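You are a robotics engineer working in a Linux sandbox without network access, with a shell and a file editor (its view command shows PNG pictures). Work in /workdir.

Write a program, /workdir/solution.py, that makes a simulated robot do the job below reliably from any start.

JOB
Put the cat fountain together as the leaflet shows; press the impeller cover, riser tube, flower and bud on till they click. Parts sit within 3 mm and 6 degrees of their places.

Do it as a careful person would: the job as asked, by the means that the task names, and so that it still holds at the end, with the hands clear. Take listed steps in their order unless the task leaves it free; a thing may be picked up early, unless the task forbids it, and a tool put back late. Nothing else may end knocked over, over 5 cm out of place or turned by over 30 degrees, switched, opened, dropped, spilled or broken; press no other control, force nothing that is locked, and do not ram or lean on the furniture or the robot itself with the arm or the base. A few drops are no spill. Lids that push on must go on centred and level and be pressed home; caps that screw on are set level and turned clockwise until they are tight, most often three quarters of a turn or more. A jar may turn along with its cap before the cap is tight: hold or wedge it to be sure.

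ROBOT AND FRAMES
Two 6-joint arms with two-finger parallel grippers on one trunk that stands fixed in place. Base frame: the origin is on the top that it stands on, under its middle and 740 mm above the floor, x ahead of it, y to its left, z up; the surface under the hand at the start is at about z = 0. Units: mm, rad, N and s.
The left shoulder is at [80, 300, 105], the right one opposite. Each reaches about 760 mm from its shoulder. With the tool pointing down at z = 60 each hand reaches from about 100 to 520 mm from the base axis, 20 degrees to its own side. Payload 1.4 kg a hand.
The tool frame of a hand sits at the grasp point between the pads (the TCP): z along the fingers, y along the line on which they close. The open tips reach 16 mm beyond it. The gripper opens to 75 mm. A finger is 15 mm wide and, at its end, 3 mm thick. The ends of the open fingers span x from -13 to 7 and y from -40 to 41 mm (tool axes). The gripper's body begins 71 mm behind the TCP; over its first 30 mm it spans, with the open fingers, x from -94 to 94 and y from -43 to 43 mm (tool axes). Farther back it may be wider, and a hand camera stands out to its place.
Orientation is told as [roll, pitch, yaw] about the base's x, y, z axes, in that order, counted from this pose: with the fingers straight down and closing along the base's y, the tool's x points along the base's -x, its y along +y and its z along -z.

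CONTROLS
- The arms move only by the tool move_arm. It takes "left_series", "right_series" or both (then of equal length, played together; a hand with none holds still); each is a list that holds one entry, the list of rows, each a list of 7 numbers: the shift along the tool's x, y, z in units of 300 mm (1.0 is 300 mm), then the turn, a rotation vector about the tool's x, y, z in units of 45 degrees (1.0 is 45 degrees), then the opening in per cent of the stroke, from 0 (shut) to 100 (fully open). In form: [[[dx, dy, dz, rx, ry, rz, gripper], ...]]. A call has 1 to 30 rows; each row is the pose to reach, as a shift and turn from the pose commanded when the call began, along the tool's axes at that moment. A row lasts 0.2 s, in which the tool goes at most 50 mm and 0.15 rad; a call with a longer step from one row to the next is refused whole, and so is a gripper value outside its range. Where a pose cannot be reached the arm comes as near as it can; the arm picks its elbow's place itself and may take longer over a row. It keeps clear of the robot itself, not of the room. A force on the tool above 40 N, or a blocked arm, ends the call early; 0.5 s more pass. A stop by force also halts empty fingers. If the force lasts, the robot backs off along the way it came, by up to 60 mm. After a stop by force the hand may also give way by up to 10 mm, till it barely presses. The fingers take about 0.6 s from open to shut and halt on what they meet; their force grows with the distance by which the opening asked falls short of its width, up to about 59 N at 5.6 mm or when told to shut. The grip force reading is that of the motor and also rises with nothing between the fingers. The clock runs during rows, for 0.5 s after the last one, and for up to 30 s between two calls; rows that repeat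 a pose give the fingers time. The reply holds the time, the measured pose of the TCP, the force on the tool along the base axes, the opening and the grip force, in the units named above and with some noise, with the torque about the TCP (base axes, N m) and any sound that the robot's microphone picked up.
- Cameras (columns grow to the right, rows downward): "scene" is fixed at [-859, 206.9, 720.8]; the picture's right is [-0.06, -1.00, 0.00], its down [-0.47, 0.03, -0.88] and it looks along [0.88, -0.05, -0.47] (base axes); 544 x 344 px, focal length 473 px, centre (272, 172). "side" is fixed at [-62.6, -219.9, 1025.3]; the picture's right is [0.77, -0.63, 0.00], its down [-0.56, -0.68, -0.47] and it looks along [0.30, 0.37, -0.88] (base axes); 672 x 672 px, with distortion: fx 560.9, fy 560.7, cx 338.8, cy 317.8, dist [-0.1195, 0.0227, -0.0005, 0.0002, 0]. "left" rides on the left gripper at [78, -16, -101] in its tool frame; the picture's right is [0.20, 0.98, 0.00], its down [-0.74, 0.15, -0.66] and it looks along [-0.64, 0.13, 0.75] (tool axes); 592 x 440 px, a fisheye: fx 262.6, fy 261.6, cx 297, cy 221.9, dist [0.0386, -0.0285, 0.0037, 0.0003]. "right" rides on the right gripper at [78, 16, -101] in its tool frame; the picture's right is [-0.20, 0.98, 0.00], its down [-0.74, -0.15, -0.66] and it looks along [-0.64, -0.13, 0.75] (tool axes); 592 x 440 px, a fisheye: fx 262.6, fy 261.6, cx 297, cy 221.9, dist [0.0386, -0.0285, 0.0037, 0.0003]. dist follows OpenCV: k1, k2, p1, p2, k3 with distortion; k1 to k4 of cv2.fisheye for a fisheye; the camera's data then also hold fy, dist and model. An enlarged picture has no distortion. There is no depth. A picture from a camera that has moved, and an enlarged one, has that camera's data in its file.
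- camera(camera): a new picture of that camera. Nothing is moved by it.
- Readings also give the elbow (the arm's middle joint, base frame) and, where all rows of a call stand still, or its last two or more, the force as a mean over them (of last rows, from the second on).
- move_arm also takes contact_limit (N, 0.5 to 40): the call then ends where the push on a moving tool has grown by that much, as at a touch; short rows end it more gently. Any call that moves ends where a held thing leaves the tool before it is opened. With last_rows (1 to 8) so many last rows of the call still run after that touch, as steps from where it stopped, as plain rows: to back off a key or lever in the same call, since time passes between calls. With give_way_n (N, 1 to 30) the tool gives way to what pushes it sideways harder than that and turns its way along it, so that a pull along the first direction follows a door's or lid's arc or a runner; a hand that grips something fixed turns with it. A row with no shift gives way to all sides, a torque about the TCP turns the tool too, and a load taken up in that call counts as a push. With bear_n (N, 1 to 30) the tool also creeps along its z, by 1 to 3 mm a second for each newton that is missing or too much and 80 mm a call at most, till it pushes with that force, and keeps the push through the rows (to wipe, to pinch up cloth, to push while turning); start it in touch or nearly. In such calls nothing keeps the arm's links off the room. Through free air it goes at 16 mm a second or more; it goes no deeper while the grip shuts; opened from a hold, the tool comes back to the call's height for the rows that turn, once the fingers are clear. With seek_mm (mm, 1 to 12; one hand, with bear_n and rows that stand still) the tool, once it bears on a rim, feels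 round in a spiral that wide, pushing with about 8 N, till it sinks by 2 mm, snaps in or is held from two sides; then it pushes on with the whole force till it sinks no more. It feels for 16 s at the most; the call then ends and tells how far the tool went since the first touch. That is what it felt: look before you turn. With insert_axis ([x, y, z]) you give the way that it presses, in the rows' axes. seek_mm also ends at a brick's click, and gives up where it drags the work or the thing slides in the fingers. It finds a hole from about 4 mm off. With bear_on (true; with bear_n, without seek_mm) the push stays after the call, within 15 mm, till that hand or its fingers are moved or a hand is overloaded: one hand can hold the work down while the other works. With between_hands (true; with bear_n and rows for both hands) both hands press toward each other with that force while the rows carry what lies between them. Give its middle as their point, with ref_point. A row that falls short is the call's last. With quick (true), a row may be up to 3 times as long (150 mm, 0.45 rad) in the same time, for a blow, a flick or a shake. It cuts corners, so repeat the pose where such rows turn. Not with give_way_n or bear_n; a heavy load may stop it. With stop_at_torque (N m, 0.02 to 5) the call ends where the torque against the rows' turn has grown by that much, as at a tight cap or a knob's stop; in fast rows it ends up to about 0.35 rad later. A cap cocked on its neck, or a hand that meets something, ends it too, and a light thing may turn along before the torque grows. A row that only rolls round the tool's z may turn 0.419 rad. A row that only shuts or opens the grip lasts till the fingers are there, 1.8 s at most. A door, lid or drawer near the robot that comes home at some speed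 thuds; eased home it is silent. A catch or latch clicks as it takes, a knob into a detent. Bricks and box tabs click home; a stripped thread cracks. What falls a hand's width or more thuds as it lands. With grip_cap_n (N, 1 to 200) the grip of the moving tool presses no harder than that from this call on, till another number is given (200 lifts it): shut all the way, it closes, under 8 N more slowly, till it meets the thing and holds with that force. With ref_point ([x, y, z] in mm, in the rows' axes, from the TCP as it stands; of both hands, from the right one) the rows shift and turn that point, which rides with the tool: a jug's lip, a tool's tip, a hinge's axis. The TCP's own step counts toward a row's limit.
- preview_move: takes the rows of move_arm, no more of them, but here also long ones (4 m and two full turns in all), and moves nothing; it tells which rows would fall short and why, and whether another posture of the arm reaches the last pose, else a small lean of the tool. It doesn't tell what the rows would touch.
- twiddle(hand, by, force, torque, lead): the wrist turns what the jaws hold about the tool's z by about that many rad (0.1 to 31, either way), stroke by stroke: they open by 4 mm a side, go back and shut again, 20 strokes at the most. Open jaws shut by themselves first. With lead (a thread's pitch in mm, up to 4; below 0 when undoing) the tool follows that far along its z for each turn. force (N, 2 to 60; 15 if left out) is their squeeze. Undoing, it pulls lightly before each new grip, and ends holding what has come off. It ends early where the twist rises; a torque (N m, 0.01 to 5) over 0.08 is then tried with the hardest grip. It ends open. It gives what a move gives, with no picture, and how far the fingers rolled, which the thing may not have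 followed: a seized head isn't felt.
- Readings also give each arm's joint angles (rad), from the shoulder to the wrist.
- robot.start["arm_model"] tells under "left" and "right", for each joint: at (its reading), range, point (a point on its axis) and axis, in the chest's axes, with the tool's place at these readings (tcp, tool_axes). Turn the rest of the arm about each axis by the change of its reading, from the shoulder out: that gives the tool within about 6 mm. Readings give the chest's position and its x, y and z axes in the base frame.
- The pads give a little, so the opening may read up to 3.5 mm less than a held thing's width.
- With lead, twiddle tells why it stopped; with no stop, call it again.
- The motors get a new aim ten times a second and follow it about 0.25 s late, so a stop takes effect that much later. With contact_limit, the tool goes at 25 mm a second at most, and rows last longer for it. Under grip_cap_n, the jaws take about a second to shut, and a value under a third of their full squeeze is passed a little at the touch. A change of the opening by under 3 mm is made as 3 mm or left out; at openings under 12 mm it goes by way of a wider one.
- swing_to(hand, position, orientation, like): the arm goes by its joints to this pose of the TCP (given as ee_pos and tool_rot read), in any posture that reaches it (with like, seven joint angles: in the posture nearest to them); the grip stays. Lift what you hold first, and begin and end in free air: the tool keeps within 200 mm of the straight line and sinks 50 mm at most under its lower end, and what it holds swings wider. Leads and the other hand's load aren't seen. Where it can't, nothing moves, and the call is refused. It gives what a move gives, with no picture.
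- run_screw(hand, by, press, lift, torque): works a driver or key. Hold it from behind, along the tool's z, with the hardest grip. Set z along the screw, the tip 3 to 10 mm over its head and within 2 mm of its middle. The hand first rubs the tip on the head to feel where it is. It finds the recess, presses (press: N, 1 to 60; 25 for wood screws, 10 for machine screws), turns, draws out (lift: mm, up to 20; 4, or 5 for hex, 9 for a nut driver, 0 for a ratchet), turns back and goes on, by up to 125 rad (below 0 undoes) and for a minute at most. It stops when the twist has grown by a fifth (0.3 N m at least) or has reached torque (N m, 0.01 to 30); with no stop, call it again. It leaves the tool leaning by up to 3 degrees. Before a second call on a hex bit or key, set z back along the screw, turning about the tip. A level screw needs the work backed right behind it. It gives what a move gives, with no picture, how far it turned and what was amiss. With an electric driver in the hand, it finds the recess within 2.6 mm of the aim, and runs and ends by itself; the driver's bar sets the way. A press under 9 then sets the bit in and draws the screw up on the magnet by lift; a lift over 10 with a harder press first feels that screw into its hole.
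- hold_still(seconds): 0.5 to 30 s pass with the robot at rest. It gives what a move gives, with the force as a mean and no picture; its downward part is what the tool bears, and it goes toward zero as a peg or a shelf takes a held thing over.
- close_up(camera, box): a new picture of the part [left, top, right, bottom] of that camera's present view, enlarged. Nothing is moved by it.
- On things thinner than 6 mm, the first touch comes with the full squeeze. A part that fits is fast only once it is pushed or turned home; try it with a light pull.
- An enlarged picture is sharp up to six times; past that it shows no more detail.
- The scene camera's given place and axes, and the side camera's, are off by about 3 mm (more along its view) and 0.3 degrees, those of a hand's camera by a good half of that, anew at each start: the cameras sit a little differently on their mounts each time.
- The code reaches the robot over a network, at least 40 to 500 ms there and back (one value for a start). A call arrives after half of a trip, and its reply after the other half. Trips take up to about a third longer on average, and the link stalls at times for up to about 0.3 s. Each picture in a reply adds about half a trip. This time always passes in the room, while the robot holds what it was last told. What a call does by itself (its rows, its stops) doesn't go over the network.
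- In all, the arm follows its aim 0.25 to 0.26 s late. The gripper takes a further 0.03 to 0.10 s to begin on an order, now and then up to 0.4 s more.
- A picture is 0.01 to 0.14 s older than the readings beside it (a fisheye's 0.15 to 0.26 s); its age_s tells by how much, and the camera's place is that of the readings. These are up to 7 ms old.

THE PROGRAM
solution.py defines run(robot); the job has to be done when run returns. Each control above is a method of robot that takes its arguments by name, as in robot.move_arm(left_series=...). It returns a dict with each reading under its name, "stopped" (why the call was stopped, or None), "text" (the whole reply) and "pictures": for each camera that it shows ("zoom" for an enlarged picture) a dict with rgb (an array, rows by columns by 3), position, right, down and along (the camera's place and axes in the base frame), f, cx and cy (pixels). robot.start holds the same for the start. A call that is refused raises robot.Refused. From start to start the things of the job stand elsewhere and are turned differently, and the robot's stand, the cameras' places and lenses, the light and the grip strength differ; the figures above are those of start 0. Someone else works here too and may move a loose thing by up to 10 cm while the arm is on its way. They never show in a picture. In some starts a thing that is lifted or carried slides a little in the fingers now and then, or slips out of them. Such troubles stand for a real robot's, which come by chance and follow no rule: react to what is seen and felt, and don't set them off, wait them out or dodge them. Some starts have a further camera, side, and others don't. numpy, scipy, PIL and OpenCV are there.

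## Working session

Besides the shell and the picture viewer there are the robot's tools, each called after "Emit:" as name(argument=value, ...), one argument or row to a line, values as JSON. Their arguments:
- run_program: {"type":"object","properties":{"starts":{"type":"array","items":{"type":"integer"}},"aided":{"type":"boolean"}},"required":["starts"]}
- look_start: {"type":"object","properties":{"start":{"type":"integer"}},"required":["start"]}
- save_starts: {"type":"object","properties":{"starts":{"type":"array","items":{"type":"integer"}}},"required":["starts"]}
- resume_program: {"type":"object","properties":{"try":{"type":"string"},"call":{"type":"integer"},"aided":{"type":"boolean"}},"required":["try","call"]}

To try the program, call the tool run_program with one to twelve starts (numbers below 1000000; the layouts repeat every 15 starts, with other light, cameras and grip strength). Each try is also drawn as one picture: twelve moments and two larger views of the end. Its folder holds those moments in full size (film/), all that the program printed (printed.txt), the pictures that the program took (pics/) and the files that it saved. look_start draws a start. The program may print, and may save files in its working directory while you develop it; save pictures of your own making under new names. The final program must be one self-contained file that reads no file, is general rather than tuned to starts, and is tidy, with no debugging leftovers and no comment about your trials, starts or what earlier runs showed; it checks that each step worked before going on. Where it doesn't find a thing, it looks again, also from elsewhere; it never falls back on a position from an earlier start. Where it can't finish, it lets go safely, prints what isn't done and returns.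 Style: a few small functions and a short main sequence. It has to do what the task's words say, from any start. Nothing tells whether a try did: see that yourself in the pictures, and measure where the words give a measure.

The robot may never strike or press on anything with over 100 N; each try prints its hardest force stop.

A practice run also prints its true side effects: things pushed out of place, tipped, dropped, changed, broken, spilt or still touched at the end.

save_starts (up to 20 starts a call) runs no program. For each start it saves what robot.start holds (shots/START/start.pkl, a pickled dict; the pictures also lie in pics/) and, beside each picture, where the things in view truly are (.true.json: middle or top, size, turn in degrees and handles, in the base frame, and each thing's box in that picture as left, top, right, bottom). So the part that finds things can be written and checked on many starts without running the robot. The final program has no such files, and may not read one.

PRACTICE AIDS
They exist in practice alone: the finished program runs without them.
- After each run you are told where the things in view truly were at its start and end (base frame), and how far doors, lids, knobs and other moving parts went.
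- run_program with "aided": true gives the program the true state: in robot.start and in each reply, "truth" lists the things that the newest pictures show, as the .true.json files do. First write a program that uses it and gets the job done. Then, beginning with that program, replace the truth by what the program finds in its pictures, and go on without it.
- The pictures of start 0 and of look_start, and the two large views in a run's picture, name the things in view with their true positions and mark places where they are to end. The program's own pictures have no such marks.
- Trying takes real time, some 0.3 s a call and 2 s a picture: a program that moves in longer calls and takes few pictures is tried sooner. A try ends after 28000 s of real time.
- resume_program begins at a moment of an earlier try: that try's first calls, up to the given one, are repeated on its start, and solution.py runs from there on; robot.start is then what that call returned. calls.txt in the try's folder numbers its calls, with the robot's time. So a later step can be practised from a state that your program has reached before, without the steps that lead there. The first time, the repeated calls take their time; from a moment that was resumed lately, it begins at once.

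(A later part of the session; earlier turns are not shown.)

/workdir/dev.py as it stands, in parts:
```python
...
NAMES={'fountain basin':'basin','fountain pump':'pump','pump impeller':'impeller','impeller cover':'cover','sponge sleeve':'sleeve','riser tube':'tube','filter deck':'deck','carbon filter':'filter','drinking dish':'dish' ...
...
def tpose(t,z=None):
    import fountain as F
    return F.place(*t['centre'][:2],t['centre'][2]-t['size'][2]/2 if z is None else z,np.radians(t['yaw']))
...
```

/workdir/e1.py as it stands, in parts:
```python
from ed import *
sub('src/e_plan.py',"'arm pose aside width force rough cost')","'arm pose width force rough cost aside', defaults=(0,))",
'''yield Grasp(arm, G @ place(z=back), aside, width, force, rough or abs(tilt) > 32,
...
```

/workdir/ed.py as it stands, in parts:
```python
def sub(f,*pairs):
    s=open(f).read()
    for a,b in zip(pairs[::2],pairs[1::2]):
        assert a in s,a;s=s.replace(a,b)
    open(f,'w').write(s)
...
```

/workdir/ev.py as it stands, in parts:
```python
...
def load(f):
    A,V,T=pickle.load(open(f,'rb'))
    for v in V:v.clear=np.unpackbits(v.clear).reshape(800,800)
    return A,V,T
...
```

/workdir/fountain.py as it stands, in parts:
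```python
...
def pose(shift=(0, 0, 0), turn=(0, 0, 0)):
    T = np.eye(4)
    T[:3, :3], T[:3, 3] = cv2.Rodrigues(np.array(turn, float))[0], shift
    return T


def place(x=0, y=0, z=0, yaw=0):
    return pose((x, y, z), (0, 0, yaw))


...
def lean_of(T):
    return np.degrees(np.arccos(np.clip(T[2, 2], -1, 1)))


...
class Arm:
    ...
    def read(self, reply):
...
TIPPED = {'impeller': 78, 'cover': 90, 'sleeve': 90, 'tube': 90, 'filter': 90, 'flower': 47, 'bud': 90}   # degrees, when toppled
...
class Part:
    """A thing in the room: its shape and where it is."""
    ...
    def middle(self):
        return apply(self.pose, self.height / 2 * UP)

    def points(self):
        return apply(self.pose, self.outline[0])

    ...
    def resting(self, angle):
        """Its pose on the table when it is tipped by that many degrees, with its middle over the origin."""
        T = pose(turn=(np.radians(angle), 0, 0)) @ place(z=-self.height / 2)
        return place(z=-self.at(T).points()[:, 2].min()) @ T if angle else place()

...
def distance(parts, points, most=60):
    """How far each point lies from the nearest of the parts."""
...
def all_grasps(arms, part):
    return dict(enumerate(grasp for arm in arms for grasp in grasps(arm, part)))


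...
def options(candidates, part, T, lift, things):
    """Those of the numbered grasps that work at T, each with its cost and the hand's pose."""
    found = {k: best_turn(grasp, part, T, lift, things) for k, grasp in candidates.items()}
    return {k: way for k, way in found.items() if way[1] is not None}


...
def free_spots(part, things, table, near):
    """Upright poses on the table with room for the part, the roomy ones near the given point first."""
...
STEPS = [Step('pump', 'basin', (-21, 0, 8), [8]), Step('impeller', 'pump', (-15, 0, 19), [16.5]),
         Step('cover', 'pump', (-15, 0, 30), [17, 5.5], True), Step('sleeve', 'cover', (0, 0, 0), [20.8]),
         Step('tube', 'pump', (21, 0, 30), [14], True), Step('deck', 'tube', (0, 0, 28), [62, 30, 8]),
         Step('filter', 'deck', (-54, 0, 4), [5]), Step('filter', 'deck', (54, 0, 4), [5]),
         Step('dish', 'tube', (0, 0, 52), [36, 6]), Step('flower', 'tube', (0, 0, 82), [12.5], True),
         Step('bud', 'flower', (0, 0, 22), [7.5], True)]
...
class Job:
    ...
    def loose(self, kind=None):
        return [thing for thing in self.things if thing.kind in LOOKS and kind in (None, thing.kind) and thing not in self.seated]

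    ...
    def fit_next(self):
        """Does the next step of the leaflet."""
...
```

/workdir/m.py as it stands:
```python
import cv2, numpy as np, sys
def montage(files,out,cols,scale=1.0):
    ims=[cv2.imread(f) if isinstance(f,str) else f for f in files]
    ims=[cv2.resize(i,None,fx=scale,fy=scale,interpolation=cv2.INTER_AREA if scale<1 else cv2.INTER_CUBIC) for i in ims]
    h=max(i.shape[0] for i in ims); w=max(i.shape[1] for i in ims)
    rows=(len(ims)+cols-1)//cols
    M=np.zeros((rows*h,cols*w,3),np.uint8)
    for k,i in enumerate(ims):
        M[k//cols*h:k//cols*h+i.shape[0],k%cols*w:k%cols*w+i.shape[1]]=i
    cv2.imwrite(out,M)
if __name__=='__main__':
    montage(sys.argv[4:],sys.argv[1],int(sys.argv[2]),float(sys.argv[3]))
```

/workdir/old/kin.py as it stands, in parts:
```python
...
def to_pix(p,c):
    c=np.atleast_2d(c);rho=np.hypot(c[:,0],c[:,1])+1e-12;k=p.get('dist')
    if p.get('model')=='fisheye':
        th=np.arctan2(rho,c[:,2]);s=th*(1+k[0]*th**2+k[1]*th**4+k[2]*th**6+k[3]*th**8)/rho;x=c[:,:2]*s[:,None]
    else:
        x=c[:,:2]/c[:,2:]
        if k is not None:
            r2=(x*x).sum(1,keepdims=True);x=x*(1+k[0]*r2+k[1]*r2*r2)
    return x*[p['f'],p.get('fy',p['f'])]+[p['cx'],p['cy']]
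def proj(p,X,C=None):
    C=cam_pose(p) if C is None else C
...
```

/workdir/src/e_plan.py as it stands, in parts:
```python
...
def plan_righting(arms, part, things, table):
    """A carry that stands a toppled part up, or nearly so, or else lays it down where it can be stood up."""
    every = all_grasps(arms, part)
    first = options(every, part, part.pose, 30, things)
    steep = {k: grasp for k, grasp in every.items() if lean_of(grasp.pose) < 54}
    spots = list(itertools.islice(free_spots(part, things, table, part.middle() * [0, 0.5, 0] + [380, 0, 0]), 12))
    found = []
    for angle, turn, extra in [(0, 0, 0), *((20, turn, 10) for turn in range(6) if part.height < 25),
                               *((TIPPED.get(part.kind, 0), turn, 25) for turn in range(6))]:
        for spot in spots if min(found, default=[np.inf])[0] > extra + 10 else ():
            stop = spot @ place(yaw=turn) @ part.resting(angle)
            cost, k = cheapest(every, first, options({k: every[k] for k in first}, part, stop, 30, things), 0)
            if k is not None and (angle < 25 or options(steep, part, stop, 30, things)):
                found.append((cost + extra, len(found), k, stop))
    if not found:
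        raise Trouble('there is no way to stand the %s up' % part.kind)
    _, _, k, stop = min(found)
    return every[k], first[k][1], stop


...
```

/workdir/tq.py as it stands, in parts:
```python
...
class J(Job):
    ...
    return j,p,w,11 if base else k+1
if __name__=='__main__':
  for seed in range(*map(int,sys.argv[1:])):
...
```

Emit:
run_program(
  starts=[182,183,184,185,186,187,188,189,190,193,194,195],
)

```text
start 182: the program ran to its end; ended at 1659 s after 986 calls; force stops 0; side effects: none; picture: runs/054_start182/film.png
truly, at the start (base frame, mm): fountain basin middle [306.0, 280.0, 48.0], turned 172.0 degrees; fountain pump middle [395.0, 437.0, 22.0], turned -47.0 degrees; pump impeller middle [578.0, -160.0, 14.0], turned 124.0 degrees; sponge sleeve middle [200.0, 621.0, 12.0], turned -177.0 degrees; filter deck middle [246.0, 467.0, 11.0], turned -180.0 degrees; carbon filter middle [295.0, -135.0, 8.0], turned 170.0 degrees; carbon filter middle [330.0, -239.0, 8.0], turned 143.0 degrees; drinking dish middle [208.0, 28.0, 13.0], turned -68.0 degrees; impeller cover middle [316.0, 573.0, 11.0], turned -91.0 degrees; riser tube middle [494.0, 13.0, 53.0], turned -58.0 degrees; flower spout middle [412.0, 748.0, 15.0], turned 9.0 degrees; flower bud middle [500.0, -91.0, 9.0], turned 78.0 degrees; leaflet middle [601.0, 358.0, 133.0], turned -87.0 degrees; drying stand middle [477.0, 40.0, 12.0], turned -58.0 degrees
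truly, at the end (base frame, mm): fountain basin middle [306.0, 280.0, 48.0], turned 172.0 degrees; fountain pump middle [326.0, 276.0, 30.0], turned 172.0 degrees; pump impeller middle [340.0, 274.0, 41.0], turned 127.0 degrees; sponge sleeve middle [341.0, 274.0, 50.0], turned 109.0 degrees; filter deck middle [305.0, 279.0, 77.0], turned 172.0 degrees; carbon filter middle [251.0, 287.0, 78.0], turned -123.0 degrees; carbon filter middle [358.0, 272.0, 78.0], turned -179.0 degrees; drinking dish middle [305.0, 280.0, 103.0], turned -8.0 degrees; impeller cover middle [341.0, 274.0, 49.0], turned -141.0 degrees; riser tube middle [305.0, 279.0, 85.0], turned -31.0 degrees; flower spout middle [305.0, 279.0, 135.0], turned -47.0 degrees; flower bud middle [305.0, 279.0, 151.0], turned 144.0 degrees; leaflet middle [601.0, 358.0, 133.0], turned -87.0 degrees
Setback: the impeller is not where it was
Setback: the impeller does not come within reach of its place
Setback: the deck slipped out of the fingers

start 183: the program ran to its end; ended at 1092 s after 713 calls; force stops 0; side effects: none; picture: runs/054_start183/film.png
truly, at the start (base frame, mm): fountain basin middle [231.0, 143.0, 48.0], turned -1.0 degrees; fountain pump middle [429.0, 106.0, 22.0], turned 95.0 degrees; pump impeller middle [422.0, 211.0, 14.0], turned 131.0 degrees; sponge sleeve middle [343.0, 558.0, 12.0], turned -5.0 degrees; filter deck middle [300.0, 386.0, 11.0], turned -86.0 degrees; carbon filter middle [527.0, -46.0, 8.0], turned -74.0 degrees; carbon filter middle [509.0, -184.0, 8.0], turned -79.0 degrees; drinking dish middle [256.0, -113.0, 13.0], turned -100.0 degrees; impeller cover middle [176.0, 279.0, 11.0], turned 29.0 degrees; riser tube middle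 [411.0, -107.0, 53.0], turned -96.0 degrees; flower spout middle [173.0, 593.0, 15.0], turned 30.0 degrees; flower bud middle [498.0, -328.0, 9.0], turned -49.0 degrees; leaflet middle [609.0, 269.0, 133.0], turned -92.0 degrees; drying stand middle [414.0, -75.0, 12.0], turned -96.0 degrees
truly, at the end (base frame, mm): fountain basin middle [231.0, 143.0, 48.0], turned -1.0 degrees; fountain pump middle [210.0, 143.0, 30.0], turned -1.0 degrees; pump impeller middle [195.0, 143.0, 41.0], turned -163.0 degrees; sponge sleeve middle [195.0, 142.0, 50.0], turned -79.0 degrees; filter deck middle [231.0, 143.0, 77.0], turned 179.0 degrees; carbon filter middle [283.0, 143.0, 78.0], turned -90.0 degrees; drinking dish middle [231.0, 143.0, 103.0], turned -1.0 degrees; impeller cover middle [195.0, 143.0, 49.0], turned -16.0 degrees; riser tube middle [231.0, 143.0, 85.0], turned -97.0 degrees; flower spout middle [231.0, 143.0, 135.0], turned -84.0 degrees; flower bud middle [231.0, 143.0, 151.0], turned 43.0 degrees; leaflet middle [609.0, 269.0, 133.0], turned -92.0 degrees; drying stand middle [415.0, -75.0, 12.0], turned -96.0 degrees
Setback: the bud is not where it was

start 184: the program ran to its end; ended at 959 s after 813 calls; force stops 0; side effects: none; picture: runs/054_start184/film.png
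truly, at the start (base frame, mm): fountain basin middle [315.0, 275.0, 48.0], turned -29.0 degrees; fountain pump middle [485.0, 234.0, 22.0], turned -90.0 degrees; pump impeller middle [217.0, -167.0, 14.0], turned 62.0 degrees; sponge sleeve middle [505.0, 670.0, 12.0], turned 23.0 degrees; filter deck middle [203.0, 564.0, 11.0], turned 6.0 degrees; carbon filter middle [509.0, -58.0, 8.0], turned -160.0 degrees; carbon filter middle [484.0, -167.0, 8.0], turned -48.0 degrees; drinking dish middle [292.0, -6.0, 13.0], turned -88.0 degrees; impeller cover middle [406.0, 541.0, 11.0], turned -145.0 degrees; riser tube middle [462.0, 70.0, 53.0], turned -95.0 degrees; flower spout middle [407.0, 646.0, 15.0], turned -112.0 degrees; flower bud middle [268.0, -247.0, 9.0], turned -172.0 degrees; drying stand middle [465.0, 102.0, 12.0], turned -95.0 degrees; leaflet middle [687.0, 346.0, 133.0], turned -96.0 degrees
truly, at the end (base frame, mm): fountain basin middle [315.0, 275.0, 48.0], turned -29.0 degrees; fountain pump middle [296.0, 285.0, 30.0], turned -30.0 degrees; pump impeller middle [284.0, 292.0, 41.0], turned -21.0 degrees; sponge sleeve middle [284.0, 292.0, 50.0], turned -102.0 degrees; filter deck middle [315.0, 275.0, 77.0], turned -28.0 degrees; carbon filter middle [362.0, 249.0, 78.0], turned -85.0 degrees; carbon filter middle [266.0, 301.0, 78.0], turned -3.0 degrees; drinking dish middle [315.0, 275.0, 103.0], turned -29.0 degrees; impeller cover middle [283.0, 292.0, 49.0], turned 88.0 degrees; flower spout middle [315.0, 274.0, 135.0], turned -157.0 degrees; flower bud middle [315.0, 274.0, 151.0], turned -82.0 degrees

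start 185: the program ran to its end; ended at 1107 s after 788 calls; force stops 0; side effects: none; picture: runs/054_start185/film.png
truly, at the start (base frame, mm): fountain basin middle [214.0, 209.0, 48.0], turned -98.0 degrees; fountain pump middle [460.0, 369.0, 22.0], turned 25.0 degrees; pump impeller middle [382.0, 245.0, 14.0], turned 31.0 degrees; sponge sleeve middle [403.0, 685.0, 12.0], turned 78.0 degrees; filter deck middle [308.0, 443.0, 11.0], turned -97.0 degrees; carbon filter middle [408.0, -161.0, 8.0], turned -43.0 degrees; carbon filter middle [360.0, -275.0, 8.0], turned -1.0 degrees; drinking dish middle [164.0, -12.0, 13.0], turned -10.0 degrees; impeller cover middle [413.0, 297.0, 11.0], turned -152.0 degrees; riser tube middle [416.0, 3.0, 53.0], turned -75.0 degrees; flower spout middle [298.0, 592.0, 15.0], turned -20.0 degrees; flower bud middle [334.0, -159.0, 9.0], turned 126.0 degrees; leaflet middle [628.0, 274.0, 133.0], turned -93.0 degrees; drying stand middle [408.0, 34.0, 12.0], turned -75.0 degrees
truly, at the end (base frame, mm): fountain basin middle [214.0, 209.0, 48.0], turned -98.0 degrees; fountain pump middle [216.0, 230.0, 30.0], turned -98.0 degrees; pump impeller middle [218.0, 246.0, 41.0], turned -67.0 degrees; sponge sleeve middle [218.0, 245.0, 50.0], turned 175.0 degrees; filter deck middle [213.0, 209.0, 77.0], turned -98.0 degrees; carbon filter middle [219.0, 263.0, 78.0], turned 83.0 degrees; carbon filter middle [205.0, 154.0, 78.0], turned 66.0 degrees; drinking dish middle [213.0, 209.0, 103.0], turned 82.0 degrees; impeller cover middle [218.0, 245.0, 49.0], turned 82.0 degrees; riser tube middle [213.0, 210.0, 85.0], turned -51.0 degrees; flower spout middle [213.0, 210.0, 135.0], turned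 -120.0 degrees; flower bud middle [213.0, 210.0, 151.0], turned 168.0 degrees; leaflet middle [628.0, 274.0, 133.0], turned -93.0 degrees

start 186: the program ran to its end; ended at 1080 s after 616 calls; force stops 0; side effects: none; picture: runs/054_start186/film.png
truly, at the start (base frame, mm): fountain basin middle [298.0, 79.0, 48.0], turned -118.0 degrees; fountain pump middle [479.0, 201.0, 22.0], turned 126.0 degrees; pump impeller middle [476.0, 35.0, 14.0], turned -68.0 degrees; sponge sleeve middle [436.0, 378.0, 12.0], turned 93.0 degrees; filter deck middle [280.0, 313.0, 11.0], turned 9.0 degrees; carbon filter middle [278.0, -413.0, 8.0], turned 22.0 degrees; carbon filter middle [517.0, -301.0, 8.0], turned -13.0 degrees; drinking dish middle [319.0, -167.0, 13.0], turned -86.0 degrees; impeller cover middle [464.0, 297.0, 11.0], turned -162.0 degrees; riser tube middle [483.0, -175.0, 53.0], turned -90.0 degrees; flower spout middle [333.0, 524.0, 15.0], turned -92.0 degrees; flower bud middle [246.0, -307.0, 9.0], turned 97.0 degrees; drying stand middle [483.0, -143.0, 12.0], turned -90.0 degrees; leaflet middle [675.0, 41.0, 133.0], turned -100.0 degrees
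truly, at the end (base frame, mm): fountain basin middle [298.0, 79.0, 48.0], turned -118.0 degrees; fountain pump middle [308.0, 97.0, 30.0], turned -118.0 degrees; pump impeller middle [315.0, 110.0, 41.0], turned 88.0 degrees; sponge sleeve middle [316.0, 110.0, 50.0], turned -32.0 degrees; filter deck middle [299.0, 78.0, 77.0], turned -118.0 degrees; carbon filter middle [324.0, 125.0, 78.0], turned 114.0 degrees; carbon filter middle [274.0, 29.0, 78.0], turned 93.0 degrees; drinking dish middle [299.0, 79.0, 103.0], turned -117.0 degrees; impeller cover middle [316.0, 110.0, 49.0], turned 144.0 degrees; riser tube middle [299.0, 78.0, 85.0], turned -46.0 degrees; flower spout middle [299.0, 78.0, 135.0], turned -171.0 degrees; flower bud middle [299.0, 78.0, 151.0], turned -153.0 degrees; drying stand middle [483.0, -143.0, 12.0], turned -90.0 degrees

start 187: the program ran to its end; ended at 1298 s after 725 calls; force stops 0; side effects: none; picture: runs/054_start187/film.png
truly, at the start (base frame, mm): fountain basin middle [328.0, -218.0, 48.0], turned 26.0 degrees; fountain pump middle [510.0, -12.0, 22.0], turned -155.0 degrees; pump impeller middle [500.0, -221.0, 14.0], turned 151.0 degrees; sponge sleeve middle [319.0, 238.0, 12.0], turned 58.0 degrees; filter deck middle [189.0, 30.0, 11.0], turned 153.0 degrees; carbon filter middle [585.0, -669.0, 8.0], turned -15.0 degrees; carbon filter middle [525.0, -334.0, 8.0], turned 152.0 degrees; drinking dish middle [212.0, -467.0, 13.0], turned 77.0 degrees; impeller cover middle [372.0, 43.0, 11.0], turned -140.0 degrees; riser tube middle [456.0, -486.0, 53.0], turned -52.0 degrees; flower spout middle [588.0, 147.0, 15.0], turned 129.0 degrees; flower bud middle [422.0, -641.0, 9.0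], turned -5.0 degrees; drying stand middle [437.0, -460.0, 12.0], turned -52.0 degrees
truly, at the end (base frame, mm): fountain basin middle [328.0, -218.0, 48.0], turned 26.0 degrees; fountain pump middle [309.0, -228.0, 30.0], turned 26.0 degrees; pump impeller middle [295.0, -235.0, 41.0], turned -126.0 degrees; sponge sleeve middle [296.0, -235.0, 50.0], turned -16.0 degrees; filter deck middle [328.0, -219.0, 77.0], turned 26.0 degrees; carbon filter middle [375.0, -196.0, 78.0], turned 132.0 degrees; carbon filter middle [278.0, -243.0, 78.0], turned -108.0 degrees; drinking dish middle [328.0, -219.0, 103.0], turned -154.0 degrees; impeller cover middle [296.0, -235.0, 49.0], turned -71.0 degrees; riser tube middle [328.0, -219.0, 85.0], turned 19.0 degrees; flower spout middle [328.0, -219.0, 135.0], turned 50.0 degrees; flower bud middle [328.0, -219.0, 151.0], turned 52.0 degrees; drying stand middle [439.0, -461.0, 12.0], turned -52.0 degrees
Setback: the filter is not where it was

start 188: the program ran to its end; ended at 1132 s after 943 calls; force stops 0; side effects: none; picture: runs/054_start188/film.png
truly, at the start (base frame, mm): fountain basin middle [385.0, 182.0, 48.0], turned -139.0 degrees; fountain pump middle [612.0, 215.0, 22.0], turned -29.0 degrees; pump impeller middle [597.0, 145.0, 14.0], turned -48.0 degrees; sponge sleeve middle [757.0, 545.0, 12.0], turned -78.0 degrees; filter deck middle [475.0, 426.0, 11.0], turned -13.0 degrees; carbon filter middle [190.0, -246.0, 8.0], turned 149.0 degrees; carbon filter middle [19.0, -167.0, 8.0], turned -153.0 degrees; drinking dish middle [167.0, 64.0, 13.0], turned -140.0 degrees; impeller cover middle [488.0, 71.0, 11.0], turned 22.0 degrees; riser tube middle [280.0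, -81.0, 53.0], turned -132.0 degrees; flower spout middle [617.0, 502.0, 15.0], turned 131.0 degrees; flower bud middle [538.0, 22.0, 9.0], turned 156.0 degrees; drying stand middle [302.0, -58.0, 12.0], turned -132.0 degrees; leaflet middle [745.0, 29.0, 133.0], turned -136.0 degrees
truly, at the end (base frame, mm): fountain basin middle [385.0, 182.0, 48.0], turned -139.0 degrees; fountain pump middle [400.0, 195.0, 30.0], turned -140.0 degrees; pump impeller middle [411.0, 205.0, 41.0], turned 173.0 degrees; sponge sleeve middle [412.0, 206.0, 50.0], turned -53.0 degrees; filter deck middle [384.0, 183.0, 77.0], turned 40.0 degrees; carbon filter middle [342.0, 147.0, 78.0], turned 25.0 degrees; carbon filter middle [425.0, 217.0, 78.0], turned -82.0 degrees; drinking dish middle [385.0, 182.0, 103.0], turned -139.0 degrees; impeller cover middle [412.0, 205.0, 49.0], turned 37.0 degrees; riser tube middle [384.0, 182.0, 85.0], turned -90.0 degrees; flower spout middle [384.0, 182.0, 135.0], turned 1.0 degrees; flower bud middle [384.0, 182.0, 151.0], turned 153.0 degrees; drying stand middle [302.0, -59.0, 12.0], turned -132.0 degrees

start 189: the program ran to its end; ended at 1300 s after 1041 calls; force stops 0; side effects: none; picture: runs/054_start189/film.png
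truly, at the start (base frame, mm): fountain basin middle [333.0, 74.0, 48.0], turned -39.0 degrees; fountain pump middle [233.0, 213.0, 22.0], turned 61.0 degrees; pump impeller middle [399.0, -83.0, 14.0], turned 61.0 degrees; sponge sleeve middle [597.0, 260.0, 12.0], turned -38.0 degrees; filter deck middle [352.0, 360.0, 11.0], turned -6.0 degrees; carbon filter middle [195.0, -276.0, 8.0], turned 64.0 degrees; carbon filter middle [14.0, -165.0, 8.0], turned -19.0 degrees; drinking dish middle [154.0, -46.0, 13.0], turned -130.0 degrees; impeller cover middle [460.0, 118.0, 11.0], turned -38.0 degrees; riser tube middle [251.0, -143.0, 53.0], turned -127.0 degrees; flower spout middle [729.0, 285.0, 15.0], turned -34.0 degrees; flower bud middle [133.0, -343.0, 9.0], turned -118.0 degrees; drying stand middle [270.0, -117.0, 12.0], turned -127.0 degrees; leaflet middle [572.0, -107.0, 133.0], turned -133.0 degrees
truly, at the end (base frame, mm): fountain basin middle [333.0, 74.0, 48.0], turned -39.0 degrees; fountain pump middle [316.0, 87.0, 30.0], turned -38.0 degrees; pump impeller middle [304.0, 96.0, 41.0], turned 78.0 degrees; sponge sleeve middle [304.0, 96.0, 50.0], turned -114.0 degrees; filter deck middle [333.0, 75.0, 77.0], turned -38.0 degrees; carbon filter middle [374.0, 41.0, 78.0], turned 87.0 degrees; carbon filter middle [290.0, 109.0, 78.0], turned -114.0 degrees; drinking dish middle [333.0, 75.0, 103.0], turned -38.0 degrees; impeller cover middle [304.0, 96.0, 49.0], turned -142.0 degrees; riser tube middle [333.0, 74.0, 85.0], turned -106.0 degrees; flower spout middle [333.0, 74.0, 135.0], turned -78.0 degrees; flower bud middle [333.0, 74.0, 151.0], turned 174.0 degrees; drying stand middle [272.0, -118.0, 12.0], turned -125.0 degrees

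start 190: the program ran to its end; ended at 1303 s after 964 calls; force stops 0; side effects: none; picture: runs/054_start190/film.png
truly, at the start (base frame, mm): fountain basin middle [394.0, 152.0, 48.0], turned 36.0 degrees; fountain pump middle [587.0, 516.0, 22.0], turned 19.0 degrees; pump impeller middle [476.0, -51.0, 14.0], turned -90.0 degrees; sponge sleeve middle [719.0, 282.0, 12.0], turned 148.0 degrees; filter deck middle [454.0, 403.0, 11.0], turned -64.0 degrees; carbon filter middle [137.0, -77.0, 8.0], turned 152.0 degrees; carbon filter middle [199.0, -146.0, 8.0], turned -84.0 degrees; drinking dish middle [216.0, 29.0, 13.0], turned -49.0 degrees; impeller cover middle [596.0, 272.0, 11.0], turned 107.0 degrees; riser tube middle [314.0, -87.0, 53.0], turned -136.0 degrees; flower spout middle [818.0, 459.0, 15.0], turned 116.0 degrees; flower bud middle [48.0, -75.0, 9.0], turned -84.0 degrees; drying stand middle [337.0, -64.0, 12.0], turned -136.0 degrees; leaflet middle [747.0, 53.0, 133.0], turned -135.0 degrees
truly, at the end (base frame, mm): fountain basin middle [393.0, 152.0, 48.0], turned 36.0 degrees; fountain pump middle [376.0, 139.0, 30.0], turned 36.0 degrees; pump impeller middle [363.0, 131.0, 41.0], turned -55.0 degrees; sponge sleeve middle [364.0, 130.0, 50.0], turned 140.0 degrees; filter deck middle [393.0, 152.0, 77.0], turned -144.0 degrees; carbon filter middle [435.0, 185.0, 78.0], turned -98.0 degrees; carbon filter middle [348.0, 121.0, 78.0], turned -139.0 degrees; drinking dish middle [392.0, 152.0, 103.0], turned 36.0 degrees; impeller cover middle [364.0, 131.0, 49.0], turned -101.0 degrees; riser tube middle [393.0, 152.0, 85.0], turned -96.0 degrees; flower spout middle [393.0, 152.0, 135.0], turned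 76.0 degrees; flower bud middle [393.0, 152.0, 151.0], turned 150.0 degrees; drying stand middle [338.0, -65.0, 12.0], turned -135.0 degrees
Setback: the filter is not where it was
Setback: the filter slipped out of the fingers

start 193: the program ran to its end; ended at 1236 s after 895 calls; force stops 0; side effects: none; picture: runs/054_start193/film.png
truly, at the start (base frame, mm): fountain basin middle [218.0, 212.0, 48.0], turned 179.0 degrees; fountain pump middle [375.0, 491.0, 22.0], turned 77.0 degrees; pump impeller middle [389.0, 328.0, 14.0], turned 160.0 degrees; sponge sleeve middle [391.0, 609.0, 12.0], turned 39.0 degrees; filter deck middle [189.0, 493.0, 11.0], turned 129.0 degrees; carbon filter middle [648.0, 14.0, 8.0], turned -148.0 degrees; carbon filter middle [600.0, -70.0, 8.0], turned -162.0 degrees; drinking dish middle [182.0, -1.0, 13.0], turned -85.0 degrees; impeller cover middle [419.0, 681.0, 11.0], turned -148.0 degrees; riser tube middle [369.0, 48.0, 53.0], turned -98.0 degrees; flower spout middle [287.0, 698.0, 15.0], turned 23.0 degrees; flower bud middle [425.0, -92.0, 9.0], turned -74.0 degrees; leaflet middle [608.0, 352.0, 133.0], turned -85.0 degrees; drying stand middle [374.0, 80.0, 12.0], turned -98.0 degrees
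truly, at the end (base frame, mm): fountain basin middle [218.0, 212.0, 48.0], turned 179.0 degrees; fountain pump middle [239.0, 212.0, 30.0], turned 179.0 degrees; pump impeller middle [253.0, 213.0, 41.0], turned 74.0 degrees; sponge sleeve middle [254.0, 213.0, 50.0], turned -12.0 degrees; filter deck middle [217.0, 213.0, 77.0], turned -2.0 degrees; carbon filter middle [270.0, 212.0, 78.0], turned -75.0 degrees; carbon filter middle [162.0, 215.0, 78.0], turned -13.0 degrees; drinking dish middle [218.0, 213.0, 103.0], turned -1.0 degrees; impeller cover middle [254.0, 212.0, 49.0], turned 158.0 degrees; riser tube middle [218.0, 213.0, 85.0], turned -40.0 degrees; flower spout middle [218.0, 213.0, 135.0], turned -70.0 degrees; flower bud middle [218.0, 213.0, 151.0], turned -2.0 degrees; leaflet middle [608.0, 352.0, 133.0], turned -85.0 degrees; drying stand middle [375.0, 79.0, 12.0], turned -97.0 degrees

start 194: the program ran to its end; ended at 1397 s after 1053 calls; force stops 0; side effects: none; picture: runs/054_start194/film.png
truly, at the start (base frame, mm): fountain basin middle [423.0, 232.0, 48.0], turned 47.0 degrees; fountain pump middle [608.0, 254.0, 22.0], turned 52.0 degrees; pump impeller middle [419.0, -102.0, 14.0], turned 82.0 degrees; sponge sleeve middle [727.0, 289.0, 12.0], turned -167.0 degrees; filter deck middle [477.0, 519.0, 11.0], turned -171.0 degrees; carbon filter middle [155.0, -137.0, 8.0], turned -175.0 degrees; carbon filter middle [397.0, -247.0, 8.0], turned -1.0 degrees; drinking dish middle [244.0, 56.0, 13.0], turned -120.0 degrees; impeller cover middle [497.0, 95.0, 11.0], turned 87.0 degrees; riser tube middle [337.0, -78.0, 53.0], turned -123.0 degrees; flower spout middle [749.0, 479.0, 15.0],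 turned 50.0 degrees; flower bud middle [108.0, 122.0, 9.0], turned -136.0 degrees; drying stand middle [355.0, -51.0, 12.0], turned -123.0 degrees; leaflet middle [689.0, 3.0, 133.0], turned -132.0 degrees
truly, at the end (base frame, mm): fountain basin middle [423.0, 232.0, 48.0], turned 47.0 degrees; fountain pump middle [408.0, 216.0, 30.0], turned 47.0 degrees; pump impeller middle [397.0, 205.0, 41.0], turned -163.0 degrees; sponge sleeve middle [398.0, 206.0, 50.0], turned -166.0 degrees; filter deck middle [422.0, 232.0, 77.0], turned -133.0 degrees; carbon filter middle [384.0, 192.0, 78.0], turned -7.0 degrees; carbon filter middle [457.0, 271.0, 78.0], turned 165.0 degrees; drinking dish middle [423.0, 231.0, 103.0], turned -132.0 degrees; impeller cover middle [398.0, 205.0, 49.0], turned -104.0 degrees; riser tube middle [422.0, 232.0, 85.0], turned -80.0 degrees; flower spout middle [422.0, 232.0, 135.0], turned 27.0 degrees; flower bud middle [422.0, 232.0, 151.0], turned -102.0 degrees; drying stand middle [355.0, -52.0, 12.0], turned -122.0 degrees
Setback: the impeller is not where it was

start 195: the program ran to its end; ended at 1308 s after 1064 calls; force stops 0; side effects: none; picture: runs/054_start195/film.png
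truly, at the start (base frame, mm): fountain basin middle [325.0, 162.0, 48.0], turned 81.0 degrees; fountain pump middle [599.0, 182.0, 22.0], turned -67.0 degrees; pump impeller middle [403.0, 12.0, 14.0], turned 173.0 degrees; sponge sleeve middle [678.0, 407.0, 12.0], turned -2.0 degrees; filter deck middle [503.0, 331.0, 11.0], turned -130.0 degrees; carbon filter middle [205.0, -207.0, 8.0], turned 1.0 degrees; carbon filter middle [-3.0, -149.0, 8.0], turned 156.0 degrees; drinking dish middle [141.0, -64.0, 13.0], turned -135.0 degrees; impeller cover middle [496.0, 84.0, 11.0], turned -98.0 degrees; riser tube middle [273.0, -149.0, 53.0], turned -123.0 degrees; flower spout middle [763.0, 460.0, 15.0], turned -174.0 degrees; flower bud middle [217.0, -287.0, 9.0], turned -126.0 degrees; drying stand middle [290.0, -122.0, 12.0], turned -123.0 degrees; leaflet middle [652.0, -2.0, 133.0], turned -143.0 degrees
truly, at the end (base frame, mm): fountain basin middle [325.0, 162.0, 48.0], turned 81.0 degrees; fountain pump middle [321.0, 141.0, 30.0], turned 81.0 degrees; pump impeller middle [318.0, 127.0, 41.0], turned -84.0 degrees; sponge sleeve middle [318.0, 127.0, 50.0], turned 61.0 degrees; filter deck middle [323.0, 162.0, 77.0], turned 81.0 degrees; carbon filter middle [314.0, 108.0, 78.0], turned 68.0 degrees; carbon filter middle [331.0, 216.0, 78.0], turned 71.0 degrees; drinking dish middle [324.0, 162.0, 103.0], turned -99.0 degrees; riser tube middle [324.0, 162.0, 85.0], turned -89.0 degrees; flower spout middle [324.0, 162.0, 135.0], turned 147.0 degrees; flower bud middle [324.0, 162.0, 151.0], turned 12.0 degrees; drying stand middle [292.0, -124.0, 12.0], turned -122.0 degrees
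```

```bash
cd /workdir; (OMP_NUM_THREADS=1 PYTHONPATH=$PYTHONPATH:/workdir nohup nice -n 19 python bg/tq.py 0 400 > tq.log 2>&1 &); cat > pl.sh <<'EOF'
#!/bin/bash
# picture list of a run, surveys folded
ls runs/$1/pics | grep png | sort -n | tr '\n' ' ' | sed 's/\.png//g; s/_left/L/g; s/_right/R/g; s/_zoom/z/g' | sed -E 's/([0-9]+[LR] )([0-9]+[LR] ){8,}([0-9]+[LR] )/\1.. \3/g' | cut -c1-${2:-900}; echo
EOF
chmod +x pl.sh; ./pl.sh 054_start182 500
```

```text
000L 000R 000_scene 000_side 009L .. 065L 068z 071z 081L 083z 084z 088z 089z 100z 105R 107z 110z 117R 119z 131L 133z 139L .. 188L 190z 192z 199L 201z 213R 215z 217z 225R 227z 236R 238z 240z 247R 249z 258R 260z 262z 271R 273z 282R 284z 286z 292R 294z 305L 308z 310z 316L 318z 330L .. 374L 376z 378z 389L 391z 401L 403z 405z 412L 414z 415z 416z 419z 420z 430z 433L 435z 437z 443L 445z 446z 447z 450z 451z 460z 461z 473z 476L 478z 480z 487L 489z 490z 491z 494z 495z 502z 513z 525L 527z 529z 540L 542z 54
```

```bash
cd /workdir; P=runs/054_start182/pics; python m.py v/a.png 7 0.33 $(for n in 107 119 133 190 201 215 217 227 238 240 249 260 273 284 294 308 310 318 376 391 403; do echo $P/${n}_zoom.png; done); python - <<'EOF'
import json
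for n in '107 119 133 190 201 215 227 238 249 260 273 284 294 308 318 376 391 403'.split():
    p=json.load(open(f'/workdir/runs/054_start182/pics/{n}_zoom.json'));t=(15-p['position'][2])/p['along'][2];print(n,[round(p['position'][i]+t*p['along'][i]) for i in(0,1)],end=' ')
EOF
cat tq.log
```

```text
107 [713, -162] 119 [440, 164] 133 [414, 48] 190 [389, 148] 201 [317, 105] 215 [359, 304] 227 [352, 281] 238 [373, 314] 249 [408, 261] 260 [420, 273] 273 [372, 277] 284 [385, 297] 294 [297, 286] 308 [331, 106] 318 [338, 128] 376 [1467, -218] 391 [361, 55] 403 [394, -25] Traceback (most recent call last):
  File "/workdir/bg/tq.py", line 46, in <module>
    c=case(seed);t0=time.time()
  File "/workdir/bg/tq.py", line 24, in case
    R=random.Random(seed);n=R.randrange(15);j=J(n);k=R.randrange(11);base=R.random()<.15
                                              ~^^^
  File "/workdir/bg/tq.py", line 7, in __init__
    s.arms,s.things,s.table=scene(n);s.basin=s.loose('basin')[0];s.seated=[];s.unseated=[];s.lost=None;s.log=[]
                                             ~~~~~~~^^^^^^^^^
  File "/workdir/bg/fountain.py", line 1150, in loose
    return [thing for thing in self.things if thing.kind in LOOKS and kind in (None, thing.kind) and thing not in self.seated]
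                                                                                                                  ^^^^^^^^^^^
AttributeError: 'J' object has no attribute 'seated'
```

View /workdir/v/a.png

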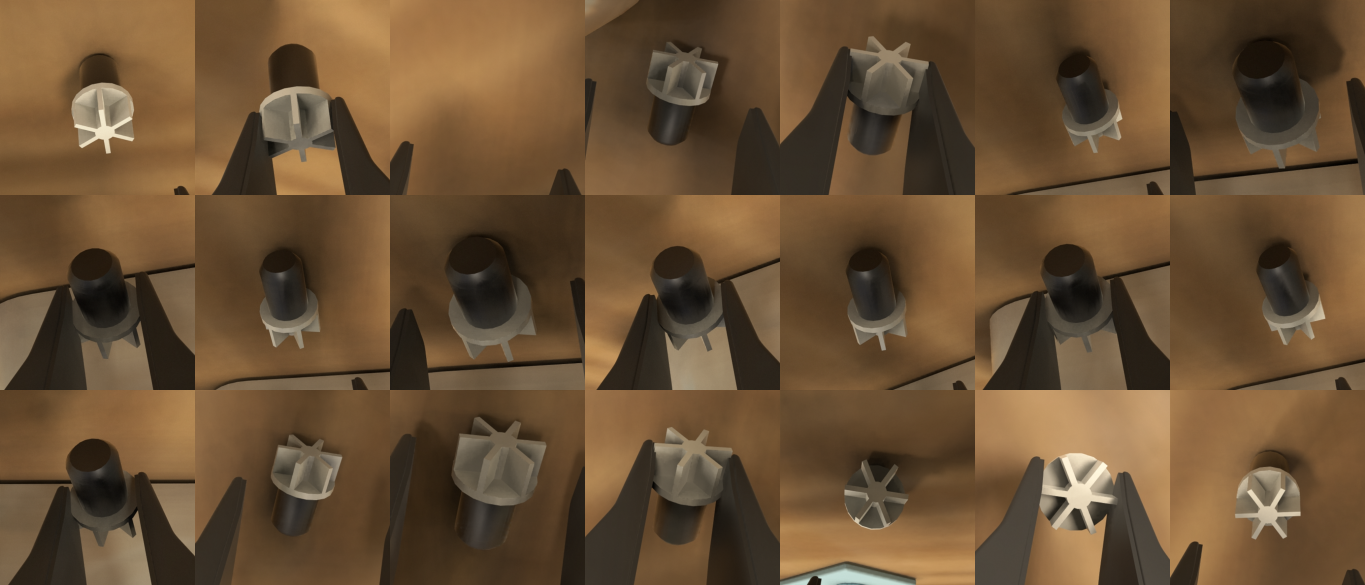

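```bash
cd /workdir; sed -i "s/s.basin=s.loose('basin')\[0\];s.seated=\[\];/s.seated=[];s.basin=s.loose('basin')[0];/" tq.py; cp tq.py bg/; (OMP_NUM_THREADS=1 PYTHONPATH=$PYTHONPATH:/workdir nohup nice -n 19 python bg/tq.py 0 400 > tq.log 2>&1 &); cat > t54.py <<'EOF'
from tq import *
def one(n,kind,xy,yaw):
    j=J(n);k=[s.kind for s in STEPS].index(kind);t0=time.time()
    for st in STEPS[:k]:
        p=j.loose(st.kind)[0];p.pose=next(h for h in(j.basin,*j.seated) if h.kind==st.host).pose@pose(st.seat);j.seated.append(p)
    p=j.loose(kind)[0];p.pose=place(*(xy or p.pose[:2,3]),0,yaw)@p.resting(TIPPED[kind]);e='';sd=j.set_down
    def sd2(a,spot):sd(a,spot);j.log.append('%s t%d'%(p.middle()[:2],lean_of(spot)))
    j.set_down=sd2
    try:j.fit_next()
    except Trouble as x:e='!! '+str(x)
    print(n,kind,yaw,*j.log,e,'%.0fs'%(time.time()-t0),flush=True);return j,p
if __name__=='__main__':
    for y in (0,2,4):j,p=one(2,'impeller',(360,130),y)
    j.seated.pop();p.pose=place(360,130)@p.resting(78);E=all_grasps(j.arms,p);S={k:g for k,g in E.items() if lean_of(g.pose)<54}
    sh=lambda o:[(E[k].arm.name[0],round(lean_of(E[k].pose)*np.sign(-E[k].pose[0,2])),round(float(c))) for k,(c,_) in o.items()]
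    for y in range(6):print(y,sh(options(S,p,place(360,130,0,y)@p.resting(78),30,j.things)))
    for s in list(itertools.islice(free_spots(p,j.things,j.table,p.middle()*[0,.5,0]+[380,0,0]),12)):print(s[:2,3],[x for x in sh(options(S,p,s,30,j.things)) if abs(x[1])>35])
EOF
OMP_NUM_THREADS=1 python t54.py
```

```text
2 impeller 0 im:R32 [384. -92.] t0 im:L18  4s
2 impeller 2 im:R110 [336. 100.] t78 im:L53 [432. -68.] t0 im:L18  7s
2 impeller 4 im:L70 [336. 100.] t78 im:L32 [432. 172.] t0 im:L6  11s
0 [('l', 53, 3), ('r', -53, 2), ('r', -46, 2), ('r', -39, 2), ('r', -32, 3)]
1 []
2 []
3 [('l', -53, 26), ('l', -46, 34)]
4 []
5 [('l', -53, 2), ('l', -46, 2), ('l', -39, 3), ('r', -53, 2), ('r', -46, 2), ('r', -39, 2), ('r', -32, 12)]
[360.  52.] [('l', -39, 7), ('l', 39, 1), ('l', 46, 3), ('l', 53, 11), ('r', -39, 6), ('r', 39, 1), ('r', 46, 2), ('r', 53, 10)]
[336. 100.] [('l', 39, 1), ('l', 46, 3), ('l', 53, 10), ('r', -39, 10), ('r', 39, 1), ('r', 46, 2), ('r', 53, 10)]
[384.   4.] [('l', -39, 9), ('l', 39, 1), ('l', 46, 1), ('l', 53, 8), ('r', -39, 6), ('r', 39, 1), ('r', 46, 2), ('r', 53, 9)]
[384. -44.] [('l', -39, 13), ('l', 39, 1), ('l', 46, 1), ('l', 53, 8), ('r', -39, 5), ('r', 39, 1), ('r', 46, 2), ('r', 53, 9)]
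[384. 124.] [('l', -39, 11), ('l', 39, 1), ('l', 46, 4), ('r', 39, 1), ('r', 46, 2), ('r', 53, 10)]
[384. -92.] [('l', -39, 10), ('l', 39, 1), ('l', 46, 1), ('l', 53, 8), ('r', -39, 5), ('r', 39, 1), ('r', 46, 1), ('r', 53, 9)]
[312. 148.] [('l', 39, 4), ('l', 46, 4), ('r', -39, 7), ('r', 39, 1), ('r', 46, 3), ('r', 53, 10)]
[432. 172.] [('l', -39, 5), ('l', 39, 4), ('l', 46, 5), ('l', 53, 10), ('r', 39, 2), ('r', 46, 2), ('r', 53, 9)]
[432. -68.] [('l', -39, 11), ('l', 39, 1), ('l', 46, 1), ('l', 53, 8), ('r', -39, 6), ('r', 39, 1), ('r', 46, 3), ('r', 53, 9)]
[ 408. -140.] [('l', -39, 25), ('l', 39, 1), ('l', 46, 1), ('l', 53, 8), ('r', -39, 5), ('r', 39, 1), ('r', 46, 1), ('r', 53, 9)]
[ 456. -164.] [('l', 39, 2), ('l', 46, 1), ('l', 53, 8), ('r', -39, 5), ('r', 39, 1), ('r', 46, 2), ('r', 53, 9)]
[456. 220.] [('l', -39, 11), ('l', 39, 5), ('l', 46, 6), ('l', 53, 14), ('r', 46, 12), ('r', 53, 10)]
```

```bash
cd /workdir; cat > /tmp/e5.py <<'EOF'
from ed import *
e='src/e_plan.py'
sub(e,"if lean_of(grasp.pose) < 54}","if lean_of(grasp.pose) < (54 if grasp.pose[0, 2] < 0 else 25)}",
'''            if k is not None and (angle < 25 or options(steep, part, stop, 30, things)):
                found.append((cost + extra, len(found), k, stop))
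''','''            if k is not None:
                onward = [way[0] for way in options(steep, part, stop, 30, things).values()] if angle > 25 else [0]
                found += [(cost + extra + more, k, stop) for more in onward]
''',"min(found, default=[np.inf])[0] > extra + 10","all(way[0] > extra + 10 for way in found)",
"_, _, k, stop = min(found)","_, k, stop = min(found, key=lambda way: way[0])")
EOF
PYTHONPATH=. python /tmp/e5.py; ./build.sh; cat > t55.py <<'EOF'
from t54 import *
for n,k in zip((2,3,4,5,6,7,11),TIPPED):
    for y in (0.5,2.6,4.7):one(n,k,None,y)
EOF
OMP_NUM_THREADS=1 timeout 570 python t55.py; cat tq.log | grep '!!'; wc -l tq.log
```

```text
2 impeller 0.5 im:R90 [ 408. -188.] t78 im:R46 [ 408. -188.] t0 im:R12 [360.  28.] t0 im:L6  12s
2 impeller 2.6 im:R110 [336. -68.] t78 im:L46 [ 456. -164.] t0 im:R12 [360.  28.] t0 im:L6  12s
2 impeller 4.7 im:R32 [ 408. -188.] t0 im:R12 [360.  28.] t0 im:L6  8s
3 cover 0.5 co:L90 [456. 196.] t90 co:L46 [409. 241.] t19 co:L0  18s
3 cover 2.6 co:L70 [454. 241.] t19 co:L0  4s
3 cover 4.7 co:L110 [432. 292.] t90 co:L46 [409. 241.] t19 co:L0  11s
4 sleeve 0.5 sl:L46 [334. 440.] t19 sl:L0  5s
4 sleeve 2.6 sl:L130 [384. 460.] t90 sl:L53 [482. 408.] t19 sl:L6  8s
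4 sleeve 4.7 sl:L46 [196. 412.] t20 sl:L0  4s
5 tube 0.5 tu:R90 [ 240. -212.] t90 tu:R53 [ 528. -188.] t0 tu:R12 [312.  28.] t0 tu:L0  22s
5 tube 2.6 tu:L90 [384. 196.] t90 tu:L53 [ 240. -212.] t0 tu:R12 [312.  28.] t0 tu:L0  23s
5 tube 4.7 !! there is no way to stand the tube up 1s
6 filter 0.5 fi:R70 [ 407. -426.] t19 fi:R24  3s
6 filter 2.6 fi:R46 [ 360. -404.] t0 fi:R24  4s
6 filter 4.7 fi:R39 [ 168. -164.] t0 fi:L12  4s
7 flower 0.5 !! there is no way to stand the flower up 0s
7 flower 2.6 !! there is no way to stand the flower up 0s
7 flower 4.7 fl:L0 [288.  76.] t0 fl:R12  3s
11 bud 0.5 bu:R70 [ 381. -284.] t19 bu:R24  5s
11 bud 2.6 bu:R70 [310. -71.] t19 bu:L12  6s
11 bud 4.7 bu:R46 [ 267. -164.] t20 bu:L18  4s
29 L8 impeller [574. 234.] t78 r515 !! there is no way to stand the impeller up 0s
31 tq.log
```

```bash
cd /workdir; cat > mv.py <<'EOF'
import dev,glob,re,numpy as np,fountain as F
from fountain import *
np.set_printoptions(precision=0,suppress=True);seen=set()
for d in sorted(glob.glob('runs/0[1-4]*')):
    run=d[5:];st=run.split('start')[1]
    if st in seen:continue
    try:T=open(d+'/out.txt').read()
    except:continue
    m=re.search(r'the (\w+) is not where',T)
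    if not m:continue
    try:L=dev.load(run)
    except:continue
    cur={};k=m[1]
    for n,kw,r in L:
        if isinstance(r,str):continue
        for t in r.get('truth') or []:
            kind=dev.NAMES[t['name']];c=np.array(t['centre']);key=kind
            if kind=='filter':
                ks=[q for q in cur if q.startswith('filter')];key=min(ks,key=lambda q:norm(cur[q]['centre']-c),default='filter')
                if len(ks)==1 and norm(cur[key]['centre']-c)>5:key='filter2'
            o=cur.get(key);cur[key]=t
            if o and kind==k and st not in seen and 25<norm((c-o['centre'])[:2])<130 and c[2]<=o['centre'][2]<55 and min(r.get('left_opening',0),r.get('right_opening',0))>0 and all(norm(c-r[h+'_ee_pos'])>45 for h in('left','right')):
                seen.add(st);p=Part(kind,dev.tpose(t));O=[Part(dev.NAMES[u['name']],dev.tpose(u)) for u in cur.values() if u is not t and u['name']!='leaflet']
                R=lambda c:min(norm(np.array(c[:2])-(60,s)) for s in(300,-300))
                print(run,kind,np.array(o['centre']),c,'d%d'%norm((c-o['centre'])[:2]),'yaw%d'%((t['yaw']-o['yaw']+180)%360-180),'tilt',t['tilt'],'room%d'%distance(O,p.points(),200).min(),'r %d %d'%(R(o['centre']),R(c)),flush=True)
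EOF
OMP_NUM_THREADS=1 timeout 570 python mv.py;  cat tq.log | grep '!!'; wc -l tq.log
```

```text
028_start51 pump [479. 201.  22.] [537. 276.  22.] d94 yaw-2 tilt 0 room21 r 430 477
029_start57 cover [458. 522.  11.] [437. 573.  11.] d55 yaw0 tilt 0 room136 r 455 465
029_start67 deck [189.  30.  11.] [208.  87.  11.] d60 yaw0 tilt 0 room55 r 299 259
030_start45 basin [325. 162.  48.] [284. 207.  48.] d60 yaw0 tilt 0 room44 r 298 242
030_start55 flower [818. 459.  15.] [749. 499.  15.] d79 yaw0 tilt 0 room95 r 774 717
030_start63 pump [429. 106.  22.] [360.  71.  22.] d77 yaw-2 tilt 0 room12 r 416 377
034_start68 cover [488.  71.  11.] [577.  53.  11.] d90 yaw4 tilt 0 room22 r 485 572
034_start71 cover [460. 367.  11.] [385. 413.  11.] d87 yaw0 tilt 0 room63 r 405 344
034_start74 pump [317. 373.  22.] [296. 444.  22.] d74 yaw1 tilt 0 room61 r 267 276
034_start75 flower [763. 460.  15.] [730. 373.  15.] d93 yaw-3 tilt 0 room12 r 720 673
041_start83 pump [612. 215.  22.] [609. 288.  22.] d73 yaw1 tilt 0 room48 r 558 549
041_start88 filter [600. -70.   8.] [530.  -2.   8.] d97 yaw-1 tilt 0 room70 r 586 556
041_start98 impeller [340. 323.  14.] [321. 387.  14.] d66 yaw-6 tilt 0 room48 r 280 275
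042_start105 pump [599. 182.  22.] [542. 163.  22.] d60 yaw-3 tilt 0 room38 r 551 501
042_start110 pump [460. 369.  22.] [455. 468.  22.] d99 yaw0 tilt 0 room32 r 405 429
042_start111 filter [ 517. -301.    8.] [ 432. -255.    8.] d96 yaw1 tilt 0 room12 r 457 374
043_start104 flower [665. 452.  15.] [627. 511.  15.] d70 yaw1 tilt 0 room200 r 623 604
043_start144 sleeve [597. 260.  12.] [563. 322.  12.] d70 yaw0 tilt 0 room52 r 538 503
043_start159 impeller [399. -83.  14.] [ 367. -144.   14.] d68 yaw1 tilt 0 room55 r 402 344
047_start103 deck [189. 493.  11.] [194. 574.  11.] d81 yaw1 tilt 0 room55 r 232 305
047_start107 pump [395. 437.  22.] [411. 518.  22.] d82 yaw-1 tilt 0 room39 r 361 413
047_start108 impeller [422. 211.  14.] [384. 225.   9.] d40 yaw-46 tilt 78 room55 r 372 332
047_start130 pump [587. 516.  22.] [674. 494.  22.] d89 yaw1 tilt 0 room13 r 569 643
048_start127 cover [372.  43.  11.] [338. -42.  11.] d91 yaw0 tilt 0 room59 r 404 379
049_start161 pump [428. 240.  22.] [487. 277.  22.] d69 yaw1 tilt 0 room37 r 372 427
049_start163 filter [600. -70.   8.] [ 580. -120.    8.] d53 yaw1 tilt 0 room101 r 586 550
29 L8 impeller [574. 234.] t78 r515 !! there is no way to stand the impeller up 0s
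32 tq.log
```

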